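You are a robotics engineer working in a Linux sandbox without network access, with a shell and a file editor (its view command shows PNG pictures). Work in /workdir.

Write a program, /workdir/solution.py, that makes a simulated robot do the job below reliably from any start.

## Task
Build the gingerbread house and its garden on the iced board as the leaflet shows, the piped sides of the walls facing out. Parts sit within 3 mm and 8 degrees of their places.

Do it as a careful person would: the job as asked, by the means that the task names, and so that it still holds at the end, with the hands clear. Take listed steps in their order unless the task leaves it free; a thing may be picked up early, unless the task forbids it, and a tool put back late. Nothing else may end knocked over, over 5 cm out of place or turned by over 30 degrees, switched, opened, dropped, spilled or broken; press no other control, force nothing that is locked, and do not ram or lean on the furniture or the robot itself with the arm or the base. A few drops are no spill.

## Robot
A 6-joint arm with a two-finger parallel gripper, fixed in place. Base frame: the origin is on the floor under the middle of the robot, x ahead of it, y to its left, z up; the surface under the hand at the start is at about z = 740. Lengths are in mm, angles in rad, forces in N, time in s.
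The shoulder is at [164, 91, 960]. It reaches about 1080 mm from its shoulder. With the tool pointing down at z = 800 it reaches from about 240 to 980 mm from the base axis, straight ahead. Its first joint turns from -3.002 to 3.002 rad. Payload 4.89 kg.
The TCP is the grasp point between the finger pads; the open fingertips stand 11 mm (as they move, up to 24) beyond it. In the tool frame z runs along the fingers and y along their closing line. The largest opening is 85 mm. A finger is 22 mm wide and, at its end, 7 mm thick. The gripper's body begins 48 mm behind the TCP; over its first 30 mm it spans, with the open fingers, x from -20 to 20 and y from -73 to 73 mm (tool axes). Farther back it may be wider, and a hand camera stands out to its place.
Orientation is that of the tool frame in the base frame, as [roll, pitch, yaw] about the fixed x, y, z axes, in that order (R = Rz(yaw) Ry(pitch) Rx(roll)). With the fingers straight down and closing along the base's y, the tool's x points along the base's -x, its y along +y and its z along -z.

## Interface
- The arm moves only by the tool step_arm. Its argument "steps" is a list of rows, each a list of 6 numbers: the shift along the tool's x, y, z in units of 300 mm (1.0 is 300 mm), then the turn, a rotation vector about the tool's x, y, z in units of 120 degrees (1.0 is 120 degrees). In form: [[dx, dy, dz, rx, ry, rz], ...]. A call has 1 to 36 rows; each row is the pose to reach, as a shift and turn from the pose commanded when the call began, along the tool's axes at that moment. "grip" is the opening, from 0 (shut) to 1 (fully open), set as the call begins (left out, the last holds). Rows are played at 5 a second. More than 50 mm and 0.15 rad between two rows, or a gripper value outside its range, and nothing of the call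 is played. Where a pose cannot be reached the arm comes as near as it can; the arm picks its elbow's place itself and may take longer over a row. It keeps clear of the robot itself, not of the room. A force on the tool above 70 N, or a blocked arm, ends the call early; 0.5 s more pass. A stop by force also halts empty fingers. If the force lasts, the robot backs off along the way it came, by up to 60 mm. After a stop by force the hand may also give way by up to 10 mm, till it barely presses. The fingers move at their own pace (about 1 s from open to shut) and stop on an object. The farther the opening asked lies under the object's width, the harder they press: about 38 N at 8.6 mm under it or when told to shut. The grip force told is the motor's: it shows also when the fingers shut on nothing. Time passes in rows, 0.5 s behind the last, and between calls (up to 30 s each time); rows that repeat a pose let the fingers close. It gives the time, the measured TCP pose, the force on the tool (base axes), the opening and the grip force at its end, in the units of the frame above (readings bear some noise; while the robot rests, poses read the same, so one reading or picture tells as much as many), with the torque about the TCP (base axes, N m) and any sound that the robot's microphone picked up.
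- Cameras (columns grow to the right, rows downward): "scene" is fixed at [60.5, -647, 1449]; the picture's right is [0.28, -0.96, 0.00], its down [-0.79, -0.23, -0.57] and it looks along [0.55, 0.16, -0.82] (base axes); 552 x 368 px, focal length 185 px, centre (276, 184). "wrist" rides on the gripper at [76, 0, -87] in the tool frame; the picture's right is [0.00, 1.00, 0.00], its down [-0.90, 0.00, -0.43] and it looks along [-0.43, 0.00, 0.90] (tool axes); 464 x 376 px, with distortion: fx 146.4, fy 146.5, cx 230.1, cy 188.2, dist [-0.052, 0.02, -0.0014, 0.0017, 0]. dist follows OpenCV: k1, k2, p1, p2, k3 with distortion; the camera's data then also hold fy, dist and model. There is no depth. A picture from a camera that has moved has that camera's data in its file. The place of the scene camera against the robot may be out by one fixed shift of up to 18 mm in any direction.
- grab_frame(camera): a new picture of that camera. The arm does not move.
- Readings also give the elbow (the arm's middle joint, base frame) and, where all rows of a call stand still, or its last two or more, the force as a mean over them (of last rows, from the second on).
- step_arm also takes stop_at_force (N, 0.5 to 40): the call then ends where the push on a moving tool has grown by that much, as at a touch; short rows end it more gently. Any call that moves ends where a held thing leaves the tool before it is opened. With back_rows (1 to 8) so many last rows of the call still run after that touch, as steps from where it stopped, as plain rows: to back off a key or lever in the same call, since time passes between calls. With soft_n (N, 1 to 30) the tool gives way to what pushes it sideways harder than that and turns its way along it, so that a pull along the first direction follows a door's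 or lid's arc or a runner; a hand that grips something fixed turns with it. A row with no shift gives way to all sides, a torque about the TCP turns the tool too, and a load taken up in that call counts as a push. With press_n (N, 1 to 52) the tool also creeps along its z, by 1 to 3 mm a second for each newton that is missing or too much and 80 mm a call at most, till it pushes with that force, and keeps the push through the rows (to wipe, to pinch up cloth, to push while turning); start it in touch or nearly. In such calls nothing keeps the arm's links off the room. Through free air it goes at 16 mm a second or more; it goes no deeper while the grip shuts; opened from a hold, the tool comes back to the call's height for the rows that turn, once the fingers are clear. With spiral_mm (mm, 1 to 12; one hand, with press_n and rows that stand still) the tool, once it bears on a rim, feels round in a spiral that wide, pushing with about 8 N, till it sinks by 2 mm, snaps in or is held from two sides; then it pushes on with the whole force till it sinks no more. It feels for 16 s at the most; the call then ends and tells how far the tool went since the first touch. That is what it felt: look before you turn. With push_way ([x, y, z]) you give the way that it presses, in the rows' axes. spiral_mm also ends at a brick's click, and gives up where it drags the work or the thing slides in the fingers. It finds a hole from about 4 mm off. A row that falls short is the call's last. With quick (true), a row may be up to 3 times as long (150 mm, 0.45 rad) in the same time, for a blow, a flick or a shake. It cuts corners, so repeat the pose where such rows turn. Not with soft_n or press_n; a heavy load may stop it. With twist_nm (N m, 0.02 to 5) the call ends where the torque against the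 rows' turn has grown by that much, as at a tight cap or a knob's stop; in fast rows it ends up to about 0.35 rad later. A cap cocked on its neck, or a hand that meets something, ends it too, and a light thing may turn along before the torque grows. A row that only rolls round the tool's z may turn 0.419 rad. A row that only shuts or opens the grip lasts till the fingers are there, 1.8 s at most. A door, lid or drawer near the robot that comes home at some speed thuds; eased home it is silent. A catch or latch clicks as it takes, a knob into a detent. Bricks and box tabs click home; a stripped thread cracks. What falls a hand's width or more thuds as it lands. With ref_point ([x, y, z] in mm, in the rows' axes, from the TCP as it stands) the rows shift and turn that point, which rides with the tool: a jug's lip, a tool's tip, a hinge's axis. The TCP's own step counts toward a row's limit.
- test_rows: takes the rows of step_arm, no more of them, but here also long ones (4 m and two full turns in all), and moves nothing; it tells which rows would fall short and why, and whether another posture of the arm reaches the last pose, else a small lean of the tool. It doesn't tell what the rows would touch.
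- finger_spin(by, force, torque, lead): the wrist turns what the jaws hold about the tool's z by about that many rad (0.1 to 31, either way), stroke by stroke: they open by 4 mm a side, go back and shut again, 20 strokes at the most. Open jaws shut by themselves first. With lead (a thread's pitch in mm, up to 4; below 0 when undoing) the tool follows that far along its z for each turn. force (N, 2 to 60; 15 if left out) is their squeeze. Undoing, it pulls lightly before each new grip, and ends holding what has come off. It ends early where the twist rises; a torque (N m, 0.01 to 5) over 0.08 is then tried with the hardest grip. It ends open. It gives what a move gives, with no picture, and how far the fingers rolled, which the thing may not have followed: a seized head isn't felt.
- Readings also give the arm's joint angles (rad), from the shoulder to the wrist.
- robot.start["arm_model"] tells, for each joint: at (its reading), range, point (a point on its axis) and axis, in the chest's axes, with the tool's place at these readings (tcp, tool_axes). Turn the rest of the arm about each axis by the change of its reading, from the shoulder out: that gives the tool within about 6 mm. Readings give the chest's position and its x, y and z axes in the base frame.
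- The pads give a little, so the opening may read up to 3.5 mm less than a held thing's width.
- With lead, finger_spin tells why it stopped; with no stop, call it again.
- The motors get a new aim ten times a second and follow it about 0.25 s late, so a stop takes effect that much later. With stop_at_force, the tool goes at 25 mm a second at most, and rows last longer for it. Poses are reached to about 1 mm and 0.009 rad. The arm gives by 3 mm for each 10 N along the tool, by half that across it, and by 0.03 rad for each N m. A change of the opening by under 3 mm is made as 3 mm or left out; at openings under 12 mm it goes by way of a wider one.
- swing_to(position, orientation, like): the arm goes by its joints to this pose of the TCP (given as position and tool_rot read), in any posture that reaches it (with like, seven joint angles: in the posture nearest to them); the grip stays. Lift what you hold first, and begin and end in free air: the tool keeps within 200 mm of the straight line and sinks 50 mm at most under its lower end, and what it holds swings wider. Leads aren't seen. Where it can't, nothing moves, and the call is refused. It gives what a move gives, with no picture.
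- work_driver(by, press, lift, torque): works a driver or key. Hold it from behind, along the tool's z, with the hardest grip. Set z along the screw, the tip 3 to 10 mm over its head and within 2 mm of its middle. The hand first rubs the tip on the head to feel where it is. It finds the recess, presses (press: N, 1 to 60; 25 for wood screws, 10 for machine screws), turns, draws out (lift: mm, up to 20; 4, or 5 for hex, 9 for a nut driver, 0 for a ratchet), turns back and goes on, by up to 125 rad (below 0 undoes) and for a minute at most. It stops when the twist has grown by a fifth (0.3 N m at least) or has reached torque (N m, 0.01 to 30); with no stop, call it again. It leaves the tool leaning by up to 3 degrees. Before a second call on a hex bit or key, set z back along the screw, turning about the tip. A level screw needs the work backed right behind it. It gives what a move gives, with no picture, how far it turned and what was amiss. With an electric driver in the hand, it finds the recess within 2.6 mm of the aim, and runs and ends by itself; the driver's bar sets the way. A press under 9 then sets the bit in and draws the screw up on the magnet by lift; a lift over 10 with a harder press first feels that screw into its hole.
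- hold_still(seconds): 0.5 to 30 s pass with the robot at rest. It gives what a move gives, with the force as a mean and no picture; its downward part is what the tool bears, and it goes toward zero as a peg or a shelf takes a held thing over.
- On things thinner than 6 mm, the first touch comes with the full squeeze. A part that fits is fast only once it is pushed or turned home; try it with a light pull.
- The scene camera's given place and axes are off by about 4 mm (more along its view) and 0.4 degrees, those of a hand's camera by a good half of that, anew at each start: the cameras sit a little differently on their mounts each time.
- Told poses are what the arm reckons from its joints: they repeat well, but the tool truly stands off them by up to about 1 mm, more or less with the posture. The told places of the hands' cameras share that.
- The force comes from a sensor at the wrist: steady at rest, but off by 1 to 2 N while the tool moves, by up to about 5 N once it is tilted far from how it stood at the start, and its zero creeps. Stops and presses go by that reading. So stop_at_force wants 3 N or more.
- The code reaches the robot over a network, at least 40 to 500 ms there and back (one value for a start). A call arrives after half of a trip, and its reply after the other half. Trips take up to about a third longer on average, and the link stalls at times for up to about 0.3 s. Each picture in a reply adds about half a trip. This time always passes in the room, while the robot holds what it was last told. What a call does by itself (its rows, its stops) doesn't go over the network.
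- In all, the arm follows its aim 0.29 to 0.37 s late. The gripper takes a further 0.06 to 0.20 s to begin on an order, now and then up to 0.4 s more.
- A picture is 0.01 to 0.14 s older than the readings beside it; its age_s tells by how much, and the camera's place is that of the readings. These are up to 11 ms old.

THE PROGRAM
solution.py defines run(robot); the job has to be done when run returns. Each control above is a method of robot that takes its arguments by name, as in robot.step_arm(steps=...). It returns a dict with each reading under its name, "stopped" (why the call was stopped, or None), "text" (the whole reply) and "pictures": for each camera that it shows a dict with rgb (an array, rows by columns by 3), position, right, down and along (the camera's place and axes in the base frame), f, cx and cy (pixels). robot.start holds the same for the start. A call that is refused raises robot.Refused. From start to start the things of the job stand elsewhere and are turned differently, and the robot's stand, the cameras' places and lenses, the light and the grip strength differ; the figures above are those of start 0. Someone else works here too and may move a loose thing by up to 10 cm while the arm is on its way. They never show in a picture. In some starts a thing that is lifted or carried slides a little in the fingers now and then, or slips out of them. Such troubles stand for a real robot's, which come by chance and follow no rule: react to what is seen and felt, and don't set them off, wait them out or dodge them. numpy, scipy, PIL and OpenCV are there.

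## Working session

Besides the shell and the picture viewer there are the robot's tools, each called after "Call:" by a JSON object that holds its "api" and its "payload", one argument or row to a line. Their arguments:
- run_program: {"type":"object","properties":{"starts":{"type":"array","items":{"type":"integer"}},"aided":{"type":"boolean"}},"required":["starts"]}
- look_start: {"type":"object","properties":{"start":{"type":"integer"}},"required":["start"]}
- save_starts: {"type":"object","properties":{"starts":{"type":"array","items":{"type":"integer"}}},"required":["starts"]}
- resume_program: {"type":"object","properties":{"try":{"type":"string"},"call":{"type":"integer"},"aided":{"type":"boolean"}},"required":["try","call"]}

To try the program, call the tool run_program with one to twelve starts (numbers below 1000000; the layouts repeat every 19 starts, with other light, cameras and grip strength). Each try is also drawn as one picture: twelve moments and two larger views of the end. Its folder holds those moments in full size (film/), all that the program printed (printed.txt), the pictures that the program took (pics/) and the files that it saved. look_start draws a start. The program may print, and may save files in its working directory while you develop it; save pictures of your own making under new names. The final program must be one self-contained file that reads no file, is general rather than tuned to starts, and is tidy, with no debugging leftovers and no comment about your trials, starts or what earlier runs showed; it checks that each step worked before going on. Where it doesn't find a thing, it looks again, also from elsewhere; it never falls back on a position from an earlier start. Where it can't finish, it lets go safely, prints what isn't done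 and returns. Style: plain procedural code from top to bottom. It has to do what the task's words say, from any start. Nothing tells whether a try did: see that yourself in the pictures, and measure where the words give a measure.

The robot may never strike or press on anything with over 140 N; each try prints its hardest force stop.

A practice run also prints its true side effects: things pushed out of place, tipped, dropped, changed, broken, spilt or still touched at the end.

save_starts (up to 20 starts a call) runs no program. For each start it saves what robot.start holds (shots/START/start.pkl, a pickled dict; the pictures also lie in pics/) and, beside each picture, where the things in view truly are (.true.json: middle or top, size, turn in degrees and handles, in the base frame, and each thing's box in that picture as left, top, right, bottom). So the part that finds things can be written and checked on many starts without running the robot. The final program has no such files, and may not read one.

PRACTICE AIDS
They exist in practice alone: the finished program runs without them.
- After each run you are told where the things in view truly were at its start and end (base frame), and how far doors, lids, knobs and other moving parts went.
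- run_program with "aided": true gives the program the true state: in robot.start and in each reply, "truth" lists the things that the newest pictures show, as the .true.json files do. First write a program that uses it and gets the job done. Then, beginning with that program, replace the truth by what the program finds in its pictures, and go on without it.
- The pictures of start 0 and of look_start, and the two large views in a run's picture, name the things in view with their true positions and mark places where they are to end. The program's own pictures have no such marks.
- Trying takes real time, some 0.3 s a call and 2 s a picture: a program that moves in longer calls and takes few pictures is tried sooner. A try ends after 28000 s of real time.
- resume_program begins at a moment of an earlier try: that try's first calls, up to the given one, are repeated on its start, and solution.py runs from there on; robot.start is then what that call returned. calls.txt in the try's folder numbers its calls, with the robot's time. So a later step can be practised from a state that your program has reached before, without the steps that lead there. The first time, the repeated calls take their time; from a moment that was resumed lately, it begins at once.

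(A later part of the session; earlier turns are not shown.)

```bash
cd /workdir && wc -l dev/src/*.py && cat dev/src/g_run.py
```

```text
   302 dev/src/a_model.py
   246 dev/src/b_vision.py
   292 dev/src/c_arm.py
   389 dev/src/d_find.py
   430 dev/src/e_plan.py
   240 dev/src/f_do.py
   208 dev/src/g_run.py
  2107 total
# ---------------------------------------------------------------- the job

def roof_place(side):
    return at(29.9 * side, 50, 88.4) @ turned(Y, 40 * DEG * side) @ at(yaw=np.pi / 2)


# The leaflet's steps: the part, its place on the board, and the heights over that place at which
# it has to find into a slot.
LEAFLET = [
    ('wall', at(38, 50, 10, 90 * DEG), [10]),
    ('wall', at(-38, 50, 10, -90 * DEG), [10]),
    ('window gable', at(0, 90, 20, 180 * DEG), [56, 28]),
    ('doorway gable', at(0, 10, 20), [56, 28]),
    ('door', at(19, -14, 10, 90 * DEG), [10]),
    ('roof', roof_place(1), []),
    ('roof', roof_place(-1), []),
    ('ridge', at(0, 50, 92.5, 90 * DEG), [17.5, 7]),
    ('chimney', at(0, 50, 132), [15, 10, 5]),
    ('forked tree', at(110, 60, 10), [10]),
    ('forked tree', at(-110, 60, 10), [10]),
    ('pointed tree', at(110, 60, 20, 90 * DEG), [60, 30]),
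    ('pointed tree', at(-110, 60, 20, 90 * DEG), [60, 30]),
    ('snowman', at(112, -30, 10), [10]),
    ('man', at(62, -45, 10), [10]),
    ('man', at(-75, -45, 10), [10]),
    ('lollipop', at(26, -100, 51), [10]),
    ('lollipop', at(-26, -100, 51), [10]),
    ('fence', at(95, -100, 10), [10]),
    ('fence', at(-95, -100, 10), [10]),
]
# For the steps that build on others: those others.
COMES_AFTER = {2: (0, 1), 3: (0, 1), 5: (2, 3, 4), 6: (2, 3), 7: (5, 6), 8: (5, 6, 7), 11: (9,), 12: (10,)}
# A failed go at a step counts as so many setbacks, a drop as one.
FAILURE = 8


def survey(robot):
    """Finds the board, the racks and the loose parts. Gives the board."""
    board, views = find_board(robot)
    for name in RACK_SLOTS:
        find_rack(robot, name, board, views)
    fence_off_wall()
    fence_off_leaflet()
    for name, count in (('roof', 2), ('lollipop', 2), ('chimney', 1)):
        find_loose(robot, name, count, views)
    return board


def is_at(thing, goal):
    distance, angle = pose_gap(thing['name'], thing['pose'], goal)
    return distance < 3 and angle < 8 * DEG


def unused(done):
    """The parts that are known and not built in."""
    return [thing for thing in WORLD if thing['name'] not in SLOTS and all(thing is not used for used in done.values())]


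def is_built_on(step, done):
    return any(step in COMES_AFTER.get(other, ()) for other in done)


def clear_way(robot, board, step, done):
    """Takes off what has to come after a step, and moves other parts away from its place. Tells whether that is free."""
    later = {step}
    for other, earlier in COMES_AFTER.items():
        if later.intersection(earlier):
            later.add(other)
    for other in sorted(later.intersection(done), reverse=True):
        put_aside(robot, done.pop(other))
    name, place, _ = LEAFLET[step]
    way_in = column(carry(board['pose'] @ place, SKINS[name]))
    for thing in unused(done):
        if thing['name'] != name and part_gap(way_in, thing) < 15:
            put_aside(robot, thing)
    return all(thing['name'] == name or part_gap(way_in, thing) > 0 for thing in unused(done))


def make_room(robot, thing, done, misses):
    """Frees a part that cannot be gripped: takes the nearest other part away, or draws it into the open.

    What is built in already is taken away only after drawing has not helped.
    """
    built = {step: part for step, part in done.items() if misses > 1 and not is_built_on(step, done)}
    near = [(part_gap(column(skin_of(thing)), other), other) for other in unused(done) + list(built.values()) if other is not thing]
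    for gap, other in sorted(near, key=lambda pair: pair[0]):
        if gap < 20 and choose_parking(other):
            for step in [step for step in built if built[step] is other]:
                del done[step]
            return put_aside(robot, other)
    drag(robot, thing, misses)


def choose_part(robot, name, goal, done, turn):
    """Finds a part for a step: the nearest one, or in turn the others. Gives it, or None."""
    spares = sorted((thing for thing in unused(done) if thing['name'] == name),
                    key=lambda spare: np.linalg.norm((spare['pose'] - goal)[:3, 3]))
    if spares:
        return locate(robot, spares[turn % len(spares)])
    return seek(robot, name, goal[:3, 3])


def build(robot, board, step, done, setbacks):
    """Does one step of the leaflet. Tells whether its part has been seen in its place."""
    name, place, gates = LEAFLET[step]
    thing = clear_way(robot, board, step, done) and choose_part(robot, name, board['pose'] @ place, done, setbacks // FAILURE)
    misses = straightened = 0
    for count in range(14):
        if not thing or misses > 5:
            break
        goal = board['pose'] @ place
        fence_off_leaflet()
        if is_at(thing, goal):
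            thing['base'] = board
            if name != 'lollipop' or straightened == 2 or pose_gap(name, thing['pose'], goal)[1] < 2.5 * DEG:
                done[step] = thing
                return True
            straighten(robot, thing, goal)
            thing, straightened = locate(robot, thing), straightened + 1
            continue
        plan, last = choose_plan(thing, goal, misses + setbacks % FAILURE // 2)
        if not plan or misses in ((2, 4) if plan['rough'] else (3,)) and not in_rack(thing):
            make_room(robot, thing, done, misses)
            moved = False
        else:
            moved = transfer(robot, thing, plan, gates if last else gates_at(name, plan['goal']))
        if moved and last:
            thing['base'] = board
        elif moved and count > 1:
            # Detours are going round in a circle if this one comes up again.
            ROOM['failures'].append(plan['goal'] @ plan['hand'])
        expected, thing = thing['pose'], locate(robot, thing)
        if not (moved and thing and pose_gap(name, thing['pose'], expected)[0] < 10):
            misses += 1
            if review(robot, board, done):
                break
    return False


def review(robot, board, done):
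    """Looks over the board. Opens the steps again whose parts are no longer in their places, and gives them."""
    for _ in range(2):
        views = [view for y in (-70, 50)
                 for view in look_twice(robot, carry(board['pose'], (0, y, 0)), TABLE + 290, yaw_of(board['pose']) + np.pi / 2)]
        if fit_base(board, views, 2) or not find_again(robot, board):
            break
    amiss = []
    for step in sorted(done, reverse=True):
        name, place, _ = LEAFLET[step]
        if name in PLATES and name != 'door' and is_built_on(step, done):
            continue
        thing = done[step]
        share = refine(thing, views, FREE * (1, 1, 1, 0.3, 0.3, 0.3))
        if share < 0.2 or coverage(thing, views) < 0.3 or not is_at(thing, board['pose'] @ place):
            thing = done[step] = locate(robot, thing)
            if thing and is_at(thing, board['pose'] @ place):
                thing['base'] = board
            else:
                del done[step]
                amiss.append(step)
    return amiss


def build_all(robot, done):
    """Follows the leaflet. A step that cannot be done at once is tried again after the others."""
    board, setbacks = survey(robot), np.zeros(len(LEAFLET), int)
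    while True:
        steps = [step for step in range(len(LEAFLET)) if step not in done and setbacks[step] < 3 * FAILURE
                 and all(other in done for other in COMES_AFTER.get(step, ()))]
        step = min(steps, key=lambda step: setbacks[step] // FAILURE, default=None)
        try:
            if not steps:
                amiss = review(robot, board, done)
                if not amiss:
                    return
                setbacks[amiss] += FAILURE // 2
            elif not build(robot, board, step, done, setbacks[step]):
                setbacks[step] += FAILURE
        except Dropped:
            setbacks[step] += 1
            seek_dropped(robot)
            review(robot, board, done)


def stop_safely(robot):
    """Sets down what is held, and lifts the hand clear."""
    try:
        if ARM['held']:
            put_down_here(robot)
    except Dropped:
        pass
    if ARM['held']:
        let_go(robot, ARM['opening'])
    move(robot, overhead(ARM['aim'], TABLE + 250))


def run(robot):
    WORLD.clear()
    take_reading(robot.start)
    reset_aim()
    done = {}
    try:
        build_all(robot, done)
    except (Failed, robot.Refused) as trouble:
        print('Stopped:', trouble)
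    stop_safely(robot)
    left = [name for step, (name, _, _) in enumerate(LEAFLET) if step not in done]
    print('Not in place: ' + ', '.join(left) if left else 'The house and its garden are built.')
```

```bash
cd /workdir && grep -n "^ROOM\|^EYE\|^ARM\|^WORLD" dev/src/*.py && diff -r dev/src_046 dev/src | head -300
```

```text
dev/src/a_model.py:19:WORLD = []
dev/src/a_model.py:20:ROOM = {'away': X, 'leaflet': 5000.0, 'front': -5000.0, 'along': -Y, 'wall': 5000.0, 'missing': set(), 'failures': []}
dev/src/b_vision.py:3:EYE = {'mount': np.eye(4), 'white': np.array([1.0, 0.9, 0.8])}
dev/src/c_arm.py:10:ARM = {'held': None, 'strength': 30.0}
diff -r dev/src_046/d_find.py dev/src/d_find.py
236a237,242
> def face_by_gumdrop(roof, views):
>     """Turns the pose of a roof over, if the gumdrop shows on its other face."""
>     poses = np.array([roof['pose'], roof['pose'] @ at(z=6) @ turned(X, np.pi)])
>     roof['pose'] = poses[(likeness(SHAPES['roof'][1]['edges'], views, poses, 3) + (0.1, 0)).argmax()]
> 
> 
242a249,250
>     if thing['name'] == 'roof':
>         face_by_gumdrop(thing, views)
247c255
<         if level_share < (0.6 if thing['name'] == 'lollipop' else 0.88) * share:
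---
>         if level_share < (0.6 if thing['name'] in ('lollipop', 'roof') else 0.88) * share:
diff -r dev/src_046/e_plan.py dev/src/e_plan.py
295c295,297
<     """A part's pose as it would be found: a lollipop's x lies level."""
---
>     """A part's pose as it would be found after it was let go: sunk onto what is under it, and a lollipop's x level."""
>     corners = carry(pose, CORNERS[name])
>     pose = raised(pose, -max(0, (corners[:, 2] - support_heights(corners)).min()))
300,301c302,306
<     """A plan that sets a part down where it can be taken on toward its goal, by up to depth more detours, or None."""
<     name = thing['name']
---
>     """A plan that sets a part down where it can be taken on toward its goal, by up to depth more detours, or None.
> 
>     Getting on to a stage counts only if that is a better one than any the part can be taken to at once.
>     """
>     name, reached = thing['name'], len(stages)
309,310c314,315
<             parked = own_frame(name, plan['goal'])
<             ahead = [(goals, 0)] * is_ready(name, parked) + [(better, rough - narrow) for better, narrow in stages[:rank]]
---
>             parked, reached = own_frame(name, plan['goal']), min(reached, rank)
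>             ahead = [(goals, 0)] * is_ready(name, parked) + [(better, rough - narrow) for better, narrow in stages[:reached]]
387c392
<     for height in (0, RACK_TOP, BOARD_TOP, BOARD_TOP + 10) if thing['name'] != 'lollipop' else ():
---
>     for height in (0, RACK_TOP, BOARD_TOP, BOARD_TOP + 10):
414a420,423
>     means = [(push_poses, False), (touch_poses, True)]
>     if thing['name'] == 'lollipop':
>         # A push would send it rolling if it lies, and it must not be pressed if it stands on its head.
>         means = means[:1] if thing['pose'][2, 2] < -0.8 else means[1:]
416c425
<         for poses, from_above in ((push_poses, False), (touch_poses, True)):
---
>         for poses, from_above in means:
diff -r dev/src_046/f_do.py dev/src/f_do.py
10c10
<     first = np.clip(1 + 100 / ARM['strength'], 3.8, 5.8) if plan['rough'] else 3.8
---
>     first = np.clip(1 + 100 / ARM['strength'], 3.8, 5.8)
diff -r dev/src_046/g_run.py dev/src/g_run.py
108c108
<     for _ in range(14):
---
>     for count in range(14):
128a129,131
>         elif moved and count > 1:
>             # Detours are going round in a circle if this one comes up again.
>             ROOM['failures'].append(plan['goal'] @ plan['hand'])
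```

```bash
cd /workdir && sed -n 1,40p dev/src/a_model.py && sed -n 1,14p dev/src/b_vision.py && sed -n 1,60p dev/src/c_arm.py && cat mk.sh && cat dev/dbg.py
```

```text
"""Builds the gingerbread house and its garden from the parts in the two racks.

Lengths are in mm, angles in rad, poses are 4 x 4 matrices in the base frame.
A plate's own frame lies in the middle of its foot, z up, the piped side toward -y.
That of the chimney lies in its middle, that of a lollipop in its ball.
"""
from functools import lru_cache

import cv2
import numpy as np
from scipy.ndimage import gaussian_filter1d
from scipy.spatial.transform import Rotation

X, Y, Z = np.eye(3)
DEG = np.pi / 180
TABLE = 740.0
RACK_TOP, BOARD_TOP, SLOT_DEPTH = 14.0, 20.0, 10.0
RANDOM = np.random.default_rng(1)
WORLD = []
ROOM = {'away': X, 'leaflet': 5000.0, 'front': -5000.0, 'along': -Y, 'wall': 5000.0, 'missing': set(), 'failures': []}
inv = np.linalg.inv


# ---------------------------------------------------------------- poses

def unit(v):
    return np.asarray(v, float) / np.linalg.norm(v)


def heading(angle):
    return np.array([np.cos(angle), np.sin(angle), 0.0])


def frame(position, axes):
    pose = np.eye(4)
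    pose[:3, :3], pose[:3, 3] = axes, position
    return pose


def turned(axis, angle):
# ---------------------------------------------------------------- pictures

EYE = {'mount': np.eye(4), 'white': np.array([1.0, 0.9, 0.8])}


def ramp(value, zero, one):
    return np.clip((value - zero) / (one - zero), 0, 1)


def colour_maps(rgb):
    """How much each pixel looks like each of the colours."""
    r, g, b = np.log(np.maximum(cv2.GaussianBlur(rgb, (0, 0), 0.6), 0) / EYE['white'] + 4).transpose(2, 0, 1)
    warm, yellow, light = r - g, g - b, np.minimum(np.minimum(r, g), b) / 0.4
    return np.array([
# ---------------------------------------------------------------- the arm

SHOULDER = np.array([60.0, 0.0, 960.0])
CAMERA_ON_HAND = np.array([76.0, 0.0, -87.0])
LONGEST_SLIDE = 30.0
BALL = np.array([heading(turn * DEG) * np.cos(rise * DEG) + Z * np.sin(rise * DEG)
                 for rise in (-80, -55, -28, 0) for turn in range(0, 360, 30)])

# The last readings, the commanded pose (aim), the held part, its pose in the tool's frame (grip) and its goal.
ARM = {'held': None, 'strength': 30.0}


class Failed(Exception):
    """A step could not be done."""


class Dropped(Exception):
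    """The held part has left the fingers."""


def wrist(position, z):
    """The axes of the fifth and the fourth joint, how far the arm is stretched, and the wrist's radius."""
    centre = position - 242 * z - SHOULDER
    radius = np.hypot(centre[0], centre[1])
    side = heading(np.arctan2(centre[1], centre[0]) - np.arcsin(134 / max(radius, 135)) + np.pi / 2)
    out = unit(np.cross(z, side))
    return out, side, np.linalg.norm(centre - 134 * side - 100 * out), radius


def roll_of(pose):
    """The last joint's angle, whose range ends near 0 and a full turn less a little."""
    out = wrist(pose[:3, 3], pose[:3, 2])[0]
    return np.arctan2(np.cross(out, pose[:3, 2]) @ pose[:3, 0], out @ pose[:3, 0]) % (2 * np.pi)


def reachable(pose):
    """Tells whether the arm gets to a pose, within its joints' ranges and without meeting the robot's body or the wall."""
    out, side, stretch, radius = wrist(pose[:3, 3], pose[:3, 2])
    forearm = pose[:3, 3] - 242 * pose[:3, 2] - 100 * out - 134 * side
    return ((280 if forearm[2] < SHOULDER[2] - 85 else 185) < stretch < 805 and radius > 260
            and np.arctan2(side[1], side[0]) > -16 * DEG and forearm @ ROOM['along'] < ROOM['wall'] - 75
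            and abs(roll_of(pose) - np.pi) < 166 * DEG and pose[2, 2] < -0.4)


def bearing(point):
    return np.arctan2(point[1] - SHOULDER[1], point[0] - SHOULDER[0])


def between(start, end, step, count=None):
    """Rows from one pose to another: the TCP goes straight, and the last joint stays within its range."""
    rolls = roll_of(start), roll_of(end)

    def part_way(share):
        position = start[:3, 3] + (end[:3, 3] - start[:3, 3]) * share
        z = unit(start[:3, 2] + (end[:3, 2] - start[:3, 2]) * share)
        out, roll = wrist(position, z)[0], rolls[0] + (rolls[1] - rolls[0]) * share
        return pointing(position, z, np.cos(roll) * out + np.sin(roll) * np.cross(out, z))

    if not count:
        marks = [part_way(share) for share in np.linspace(0, 1, 9)]
#!/bin/bash
# usage: mk.sh [extra.py]  -> development build of solution.py
cd /workdir; cat dev/src/[a-z]_*.py $1 dev/dbg.py > solution.py; python -c "import ast;ast.parse(open('solution.py').read())"


# ======== development wrapper
import pickle as _pk, time as _tm, traceback as _tb, builtins as _b
_LOG={'calls':[],'fits':[],'plans':[],'marks':[]}
_EV=[]
np.set_printoptions(precision=2,suppress=True,linewidth=170)
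_F=open('log.txt','w')
def print(*a,**k): _b.print(*a,**k,file=_F,flush=True)
def _p(T):
    z=T[:3,2];return '(%.1f,%.1f,%.1f yaw %.1f tilt %.1f)'%(*T[:3,3],np.degrees(yaw_of(T)),np.degrees(np.arccos(np.clip(z[2],-1,1))))
def _w(): return [(t['name'],t['pose'],t['base'] and t['base']['name']) for t in WORLD]
def _n(): return _LOG.get('n',0)
class _Rec:
    def __init__(s,r): s.r=r;s.start=r.start;s.Refused=r.Refused;s.n=0
    def __getattr__(s,k):
        def f(**kw):
            if s.n==globals().get('_CAP'): s.n+=1; raise Failed('cap')
            r=getattr(s.r,k)(**kw);s.n+=1
            q={a:b for a,b in r.items() if a!='pictures'}
            if r.get('pictures'):
                q['pictures']={c:{**p,'rgb':cv2.imencode('.png',p['rgb'])[1]} for c,p in r['pictures'].items()}
                for p in r['pictures'].values(): p['n']=s.n
            _LOG['calls'].append((k,kw,q,ARM.get('aim'),_w() if r.get('pictures') else None));_LOG['n']=s.n
            h=[l for l in r['text'].split('\n') if 'heard' in l]
            if h or (r.get('stopped') and 'changed by as much' not in r['stopped']): print('  !',s.n,(r['stopped'] or '')[:70],h)
            return r
        return f
_mv=make_view
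def make_view(p):
    v=_mv(p);v['n']=p.get('n',0);return v
_rf=refine
def refine(thing,views,sigma,edges=None,*a,**k):
    p0=thing['pose'];r=_rf(thing,views,sigma,edges,*a,**k);d=difference(p0,thing['pose'])
    print('     fit',thing['name'],[v['n'] for v in views],'share %.2f'%r,'d',np.r_[d[:3],np.degrees(d[3:])].round(1),_p(thing['pose']))
    _LOG['fits'].append(dict(name=thing['name'],views=[v['n'] for v in views],before=p0,pose=thing['pose'],share=r,eye=dict(EYE),world=_w()))
    return r
def _wrap(name,after,before=None):
    f=globals()[name]
    def g(*a,**k):
        if before: before(*a)
        t=_tm.process_time();r=f(*a,**k);s=after(r,*a)
        if s: print('  %s@%d:'%(name,_n()),s,'cpu %.0f'%(_tm.process_time()-t) if _tm.process_time()-t>4 else '')
        return r
    globals()[name]=g
def _ev(s): _EV.append(s);return s
def _pl(r,thing): 
    _LOG['plans'].append(dict(name=thing['name'],pose=thing['pose'],plan=r,world=_w(),n=_n()))
    return 'cost %.1f w %.0f tool %s -> %s goal %s'%(r['cost'],r['width'],_p(r['tool']),_p(r['goal']@r['hand']),_p(r['goal']))
_wrap('coverage',lambda r,t,v:'%s %.2f'%(t['name'],r))
_wrap('piping',lambda r,t,v,s:'%d %.3f'%(s,r))
_wrap('sightings',lambda r,n,v,*a:'%s %s'%(n,[_p(p) for p in r[:4]]))
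_wrap('examine',lambda r,ro,n,g:'%s %s %s'%(n,r and _p(r['pose']),r and r['base'] and r['base']['name']))
_wrap('seek',lambda r,ro,n,s:_ev('seek-'+n[:4]+('' if r else '-NONE')))
_wrap('confirm',lambda r,ro,t:None if r else _ev('unconf-'+t['name'][:4]))
_wrap('choose_plan',lambda r,t,*a:None if r[1] else _ev('det-'+t['name'][:4]) if r[0] else (_LOG['plans'].append(dict(name=t['name'],pose=t['pose'],plan=None,world=_w(),n=_n())),_ev('NOPLAN-'+t['name'][:4]))[1])
_wrap('make_room',lambda r,*a:None,lambda ro,t,*a:print('  ',_ev('room-'+t['name'][:4])))
_wrap('drag',lambda r,ro,t,*a:_ev('drag-'+t['name'][:4]+('' if r else '-NONE')))
_wrap('choose_drag',lambda r,t,*a:r and '%s %s %s'%(_p(r[0]),r[1],r[2]))
_wrap('straighten',lambda r,*a:_ev('str'))
_wrap('transfer',lambda r,*a:None,lambda ro,t,p,g:print('  plan@%d'%_n(),_pl(p,t),g))
_wrap('take',lambda r,ro,t,p:'opening %.1f force %.1f'%(ARM['opening'],ARM['squeeze']) if r else _ev('miss-'+t['name'][:4]))
_wrap('sink',lambda r,ro,t,p:'%.1f xy %s'%(r,(ARM['pose'][:2,3]-t[:2,3]).round(1)))
_wrap('slide_in_fingers',lambda r,*a:'%.1f'%r)
_wrap('spiral',lambda r,*a:'ok' if r is not None else _ev('nospiral-'+ARM['held']['name'][:4]))
_wrap('peck',lambda r,ro,t,*a:'ok %s'%(r[:2,3]-t[:2,3]) if r is not None else _ev('nopeck-'+ARM['held']['name'][:4]))
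_wrap('seek_dropped',lambda r,*a:None,lambda ro:print('  ',_ev('DROP-'+ARM['held']['name'][:4]),_p(ARM['pose'])))
_wrap('search_base',lambda r,b,*a:(_ev('rebase') if len(WORLD)>21 else '')+' %s %s'%(b['name'],r))
_wrap('put_aside',lambda r,ro,t:_ev('aside-'+t['name'][:4]))
_wrap('review',lambda r,*a:_ev('amiss%s'%r) if r else 'none')
_wrap('build',lambda r,ro,b,k,d,*a:'done %s'%np.round(np.array(pose_gap(LEAFLET[k][0],d[k]['pose'],b['pose']@LEAFLET[k][1]))*(1,57.3),1) if r else _ev('FAIL-'+LEAFLET[k][0][:4]),lambda ro,b,k,*a:print('=====',LEAFLET[k][0],_n()))
_run=run
def run(robot):
    t0=_tm.time();rec=_Rec(robot)
    _LOG['start']=robot.start
    try: _run(rec)
    except Exception: print(_tb.format_exc());_ev('EXCEPTION')
    _LOG['world']=_w();_LOG['eye']=EYE
    _pk.dump(_LOG,open('log.pkl','wb'))
    print('EVENTS',' '.join(_EV))
    _b.print(' '.join(_EV)[-300:],'|',open('log.txt').read().split('\n')[-3][:100])
    _b.print('calls',rec.n,'real %.0f'%(_tm.time()-t0),'cpu %.0f'%_tm.process_time())
```

```bash
cd /workdir && cat dev/src/f_do.py
```

```text
# ---------------------------------------------------------------- taking and setting down

def squeeze(robot, plan):
    """Closes the fingers, only lightly unless the hold is firm. Tells whether they have the part."""
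    width = plan['width']
    if plan['firm']:
        set_fingers(robot, 0)
        ARM['strength'] = max(ARM['squeeze'], 15)
        return width - 4 < ARM['opening'] < width + 1.5
    first = np.clip(1 + 100 / ARM['strength'], 3.8, 5.8)
    for under, enough in ((first, 7 if plan['rough'] else 3.5), (first + 3.1, 3.5)):
        set_fingers(robot, width - under)
        if ARM['squeeze'] > enough:
            return ARM['opening'] < width + 3
    return False


def let_go(robot, width):
    ARM['held'] = None
    set_fingers(robot, opening_for(width))
    move(robot, ARM['aim'] @ at(z=-40), step=15, rest=0)


def fit_in_hand(thing, pose, pinch, view, swing):
    """Fits a part between the fingers to a view, from a pose that is off by a swing of about so much. Gives the pose and its likeness.

    So near the camera the result is off by a steady amount, which a view before the grip tells.
    """
    before, thing['pose'] = thing['pose'], pose
    share = refine(thing, [view], np.array([0.5, 1, 0.5, 0.01, swing, 0.01]), pivot=pinch, blur=0.6)
    seen, thing['pose'] = thing['pose'] if share > 0.25 else pose, before
    return seen, likeness(EDGES[thing['name']], [view], seen[None], 2)[0]


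def seen_pose(thing, pose, pinch, view):
    """The pose at which a view shows a held part. It counts as swung about the pinch only where that fits clearly better."""
    angles = np.arange(-90, 91, 6)
    swings = np.array([pose @ pinch @ turned(Y, angle * DEG) @ inv(pinch) for angle in angles])
    scores = likeness(EDGES[thing['name']], [view], swings, 3) - abs(angles) / 700
    still, still_likeness = fit_in_hand(thing, pose, pinch, view, 0.003)
    swung, swung_likeness = fit_in_hand(thing, swings[scores.argmax()], pinch, view, 0.2)
    return swung if swung_likeness > still_likeness + 0.16 else still


def take(robot, thing, plan):
    """Grips a part. Tells whether that worked."""
    tool = plan['tool']
    if not travel(robot, tool @ at(z=-40), opening_for(plan['width'])):
        return False
    seen_twice = any(np.linalg.norm((tool - failed)[:3, 3]) < 25 for failed in ROOM['failures'])
    if not seen_twice and not still_there(thing, snap(robot)):
        return False
    move(robot, tool, step=5, rest=2, free=True, stop_at_force=5)
    arrived = np.linalg.norm(difference(tool, ARM['pose'])[:3]) < 2
    if arrived and plan['rough']:
        ARM['bias'] = inv(fit_in_hand(thing, thing['pose'], plan['pinch'], snap(robot), 0.03)[0]) @ thing['pose']
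    if not arrived or not squeeze(robot, plan):
        let_go(robot, plan['width'])
        return False
    ARM['grip'] = inv(tool @ nudges(difference(tool, ARM['pose']) * (1, 0, 1, 0, 1, 0))[0]) @ thing['pose']
    ARM['held'], ARM['goal'] = thing, plan['goal']
    return True


def bear_down(robot, tool, height, plan):
    """Lowers the held part toward a height over its goal until it bears on something. Gives the height reached."""
    move(robot, raised(tool, height), step=3 if plan['firm'] else 1.5, rest=2, stop_at_force=4)
    return ARM['pose'][2, 3] - tool[2, 3]


def sink(robot, tool, plan):
    """Lowers the held part toward its goal for as long as it yields. Gives the height over the goal."""
    height, before = bear_down(robot, tool, -1, plan), np.inf
    while 1.5 < height < before - 1:
        height, before = bear_down(robot, tool, -1, plan), height
    return height


def slide_in_fingers(robot, tool, height, gate, plan):
    """How far the held part has slid down, felt by touching the rim beside its first gate. Ends over that gate."""
    beside = at(*nearest_base(tool[:3, 3])['pose'][:3, :3] @ (3.5, 3.5, 0)) @ tool
    clear = gate + min(height, LONGEST_SLIDE) + 4
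    move(robot, raised(tool, clear), raised(beside, clear), step=8)
    rim = gate + sink(robot, raised(beside, gate), plan)
    move(robot, raised(beside, rim + 8), raised(tool, rim + 8), rest=2, free=True)
    return max(rim - gate, 0)


def spiral(robot, tool, height):
    """Feels round under a light push for the slot. Gives the tool's goal, moved to where the slot was found, or None."""
    down = ARM['aim'][:3, :3].T @ -Z
    take_reading(robot.step_arm(steps=[[0] * 6] * 5, press_n=6, spiral_mm=4, push_way=down.tolist()))
    reset_aim()
    check_hold()
    if ARM['pose'][2, 3] - tool[2, 3] > height - 2:
        return None
    corners = carry(ARM['grip'], CORNERS[ARM['held']['name']])
    foot = corners[corners @ down > (corners @ down).max() - 3].mean(0)
    return at(*(carry(ARM['pose'], foot) - carry(tool, foot))[:2]) @ tool


def peck(robot, tool, height, plan, count):
    """Tries spots ever farther off for the slot. Gives the tool's goal, moved to where the slot was found, or None."""
    spots = [(0.3 + 0.55 * np.sqrt(k)) * heading(2.4 * k) for k in range(1, count + 1)]
    if plan['rough']:
        spots = [nearest_base(tool[:3, 3])['pose'][:3, :3] @ (0.4 * np.sin(k), 0.3 * (k + 1) * (-1) ** k, 0) for k in range(1, 19)]
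    for spot in spots:
        tried = at(*spot) @ tool
        move(robot, raised(ARM['aim'], 3), raised(tried, height + 3), rest=2 * plan['rough'], free=plan['rough'])
        reached = bear_down(robot, tried, height - 3.5, plan)
        if reached < height - 2.2:
            return tried
        height += (reached - height) / 3
    return None


def seat(robot, tool, gates, plan):
    """Lowers the held part to its goal. Tells whether it got in far enough to be let go.

    Gates are the heights over the goal at which the part has to find into a slot.
    """
    height, inside = sink(robot, tool, plan), 7.3 if plan['rough'] else 1.5
    if plan['firm'] and gates and height > gates[-1] - 1.5:
        tool = raised(tool, slide_in_fingers(robot, tool, height, gates[0], plan))
        height = sink(robot, tool, plan)
    for _ in gates:
        if height < gates[-1] - inside:
            break
        engaged = height < gates[0] - inside
        if plan['width'] == 6:
            tool = spiral(robot, tool, height)
        else:
            tool = peck(robot, tool, height, plan, 8 if engaged else 26)
        if tool is None:
            return engaged
        height = sink(robot, tool, plan)
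    return not gates or height < gates[0] - inside


def set_down(robot, goal, gates, plan):
    """Carries the held part to a pose and lowers it there. Tells whether it may be let go."""
    thing, base = ARM['held'], nearest_base(goal[:3, 3])
    place, hover = inv(base['pose']) @ goal, max(gates, default=8) + 12
    tool, searched = goal @ inv(ARM['grip']), False
    for _ in range(4):
        if not travel(robot, overhead(tool, tool[2, 3] + hover + LONGEST_SLIDE - 6)):
            return False
        view, thing['pose'], before = snap(robot), ARM['pose'] @ ARM['grip'], tool
        if plan['rough']:
            seen = seen_pose(thing, ARM['pose'] @ ARM['grip'] @ inv(ARM['bias']), plan['pinch'], view)
            ARM['grip'] = inv(ARM['pose']) @ seen @ ARM['bias']
        settled = fit_base(base, [view], 0.5) or searched
        if not settled:
            searched = find_again(robot, base)
        tool = base['pose'] @ place @ inv(ARM['grip'])
        if settled and separation(before, tool) < 2.5:
            break
        if strain(tool, plan['width'], thing, skyline(thing), -2) == np.inf:
            return False
    else:
        return False
    move(robot, raised(tool, hover), step=5, rest=2, free=True, stop_at_force=5)
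    seated = seat(robot, tool, gates, plan)
    thing['pose'] = base['pose'] @ place
    if not seated:
        move(robot, raised(ARM['aim'], hover), step=8)
    return seated


def transfer(robot, thing, plan, gates):
    """Takes a part and sets it down as planned, or else puts it back. Tells whether it is at the plan's goal."""
    origin = thing['pose']
    if not take(robot, thing, plan):
        ROOM['failures'].append(plan['tool'])
        return False
    thing['base'] = None
    move(robot, raised(plan['tool'], 16), step=8, rest=0)
    arrived = set_down(robot, plan['goal'], gates, plan)
    if not arrived:
        ROOM['failures'].append(plan['goal'] @ plan['hand'])
        if not set_down(robot, origin, gates_at(thing['name'], origin), plan):
            put_down_here(robot)
    let_go(robot, plan['width'])
    return arrived


def straighten(robot, lollipop, goal):
    """Sets a lollipop that leans in its hole upright."""
    upright = at(*(goal - lollipop['pose'])[:2, 3] / 8) @ goal
    plan = choose_hold(lollipop, lollipop['pose'], [(0, pointing(upright[:3, 3], Z, lollipop['pose'][:3, 0]))], 0)
    if plan and take(robot, lollipop, plan):
        move(robot, plan['goal'] @ inv(ARM['grip']), step=1.5, rest=3, stop_at_force=5)
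        lollipop['pose'] = plan['goal']
        let_go(robot, plan['width'])


def drag(robot, thing, shuffle):
    """Pushes a part that cannot be gripped into the open, or draws it there under the fingertips. Tells whether that was tried."""
    plan = choose_drag(thing, shuffle)
    if not plan or not travel(robot, plan[0] @ at(z=-40), 0):
        return False
    tool, way, from_above = plan
    move(robot, tool @ at(z=-5), step=5, free=True, stop_at_force=4)
    move(robot, raised(tool, -4 * from_above), step=1.5, rest=2, stop_at_force=3)
    options = {'press_n': 4, 'push_way': (ARM['aim'][:3, :3].T @ -Z).tolist()} if from_above else {'stop_at_force': 4}
    move(robot, at(*way) @ ARM['aim'], step=2.5, **options)
    reset_aim()
    move(robot, raised(ARM['aim'], 5), raised(ARM['aim'], 5) @ at(z=-40), step=10)
    thing['pose'], thing['base'] = at(*way * 0.75) @ thing['pose'], None
    ROOM['failures'].append(tool)
    return True


def put_aside(robot, thing):
    """Moves a part that is in the way to a free place, or at least draws it away if it lies loose."""
    thing = locate(robot, thing)
    plan = thing and choose_parking(thing)
    if plan:
        transfer(robot, thing, plan, gates_at(thing['name'], plan['goal']))
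    if plan or thing and not thing['base'] and drag(robot, thing, 1):
        locate(robot, thing)


def put_down_here(robot):
    """Lowers the held part until it bears on whatever is under it."""
    lowest = carry(ARM['pose'] @ ARM['grip'], CORNERS[ARM['held']['name']])[:, 2].min()
    move(robot, raised(ARM['aim'], TABLE - lowest), step=3, stop_at_force=4)
    ARM['held']['pose'] = ARM['pose'] @ ARM['grip']


def seek_dropped(robot):
    """Looks for the part that has just left the fingers; at last at its goal, where it may have fallen into place."""
    thing, ARM['held'] = ARM['held'], None
    spot = carry(ARM['pose'] @ ARM['grip'], centroid(thing['name']))
    forget(thing)
    move(robot, overhead(ARM['aim'], ARM['aim'][2, 3] + 40), step=20, grip=opening_for(max(ARM['opening'], 33)) / 85)
    if not seek(robot, thing['name'], spot) and examine(robot, thing['name'], ARM['goal']):
        ROOM['missing'].discard(thing['name'])
```

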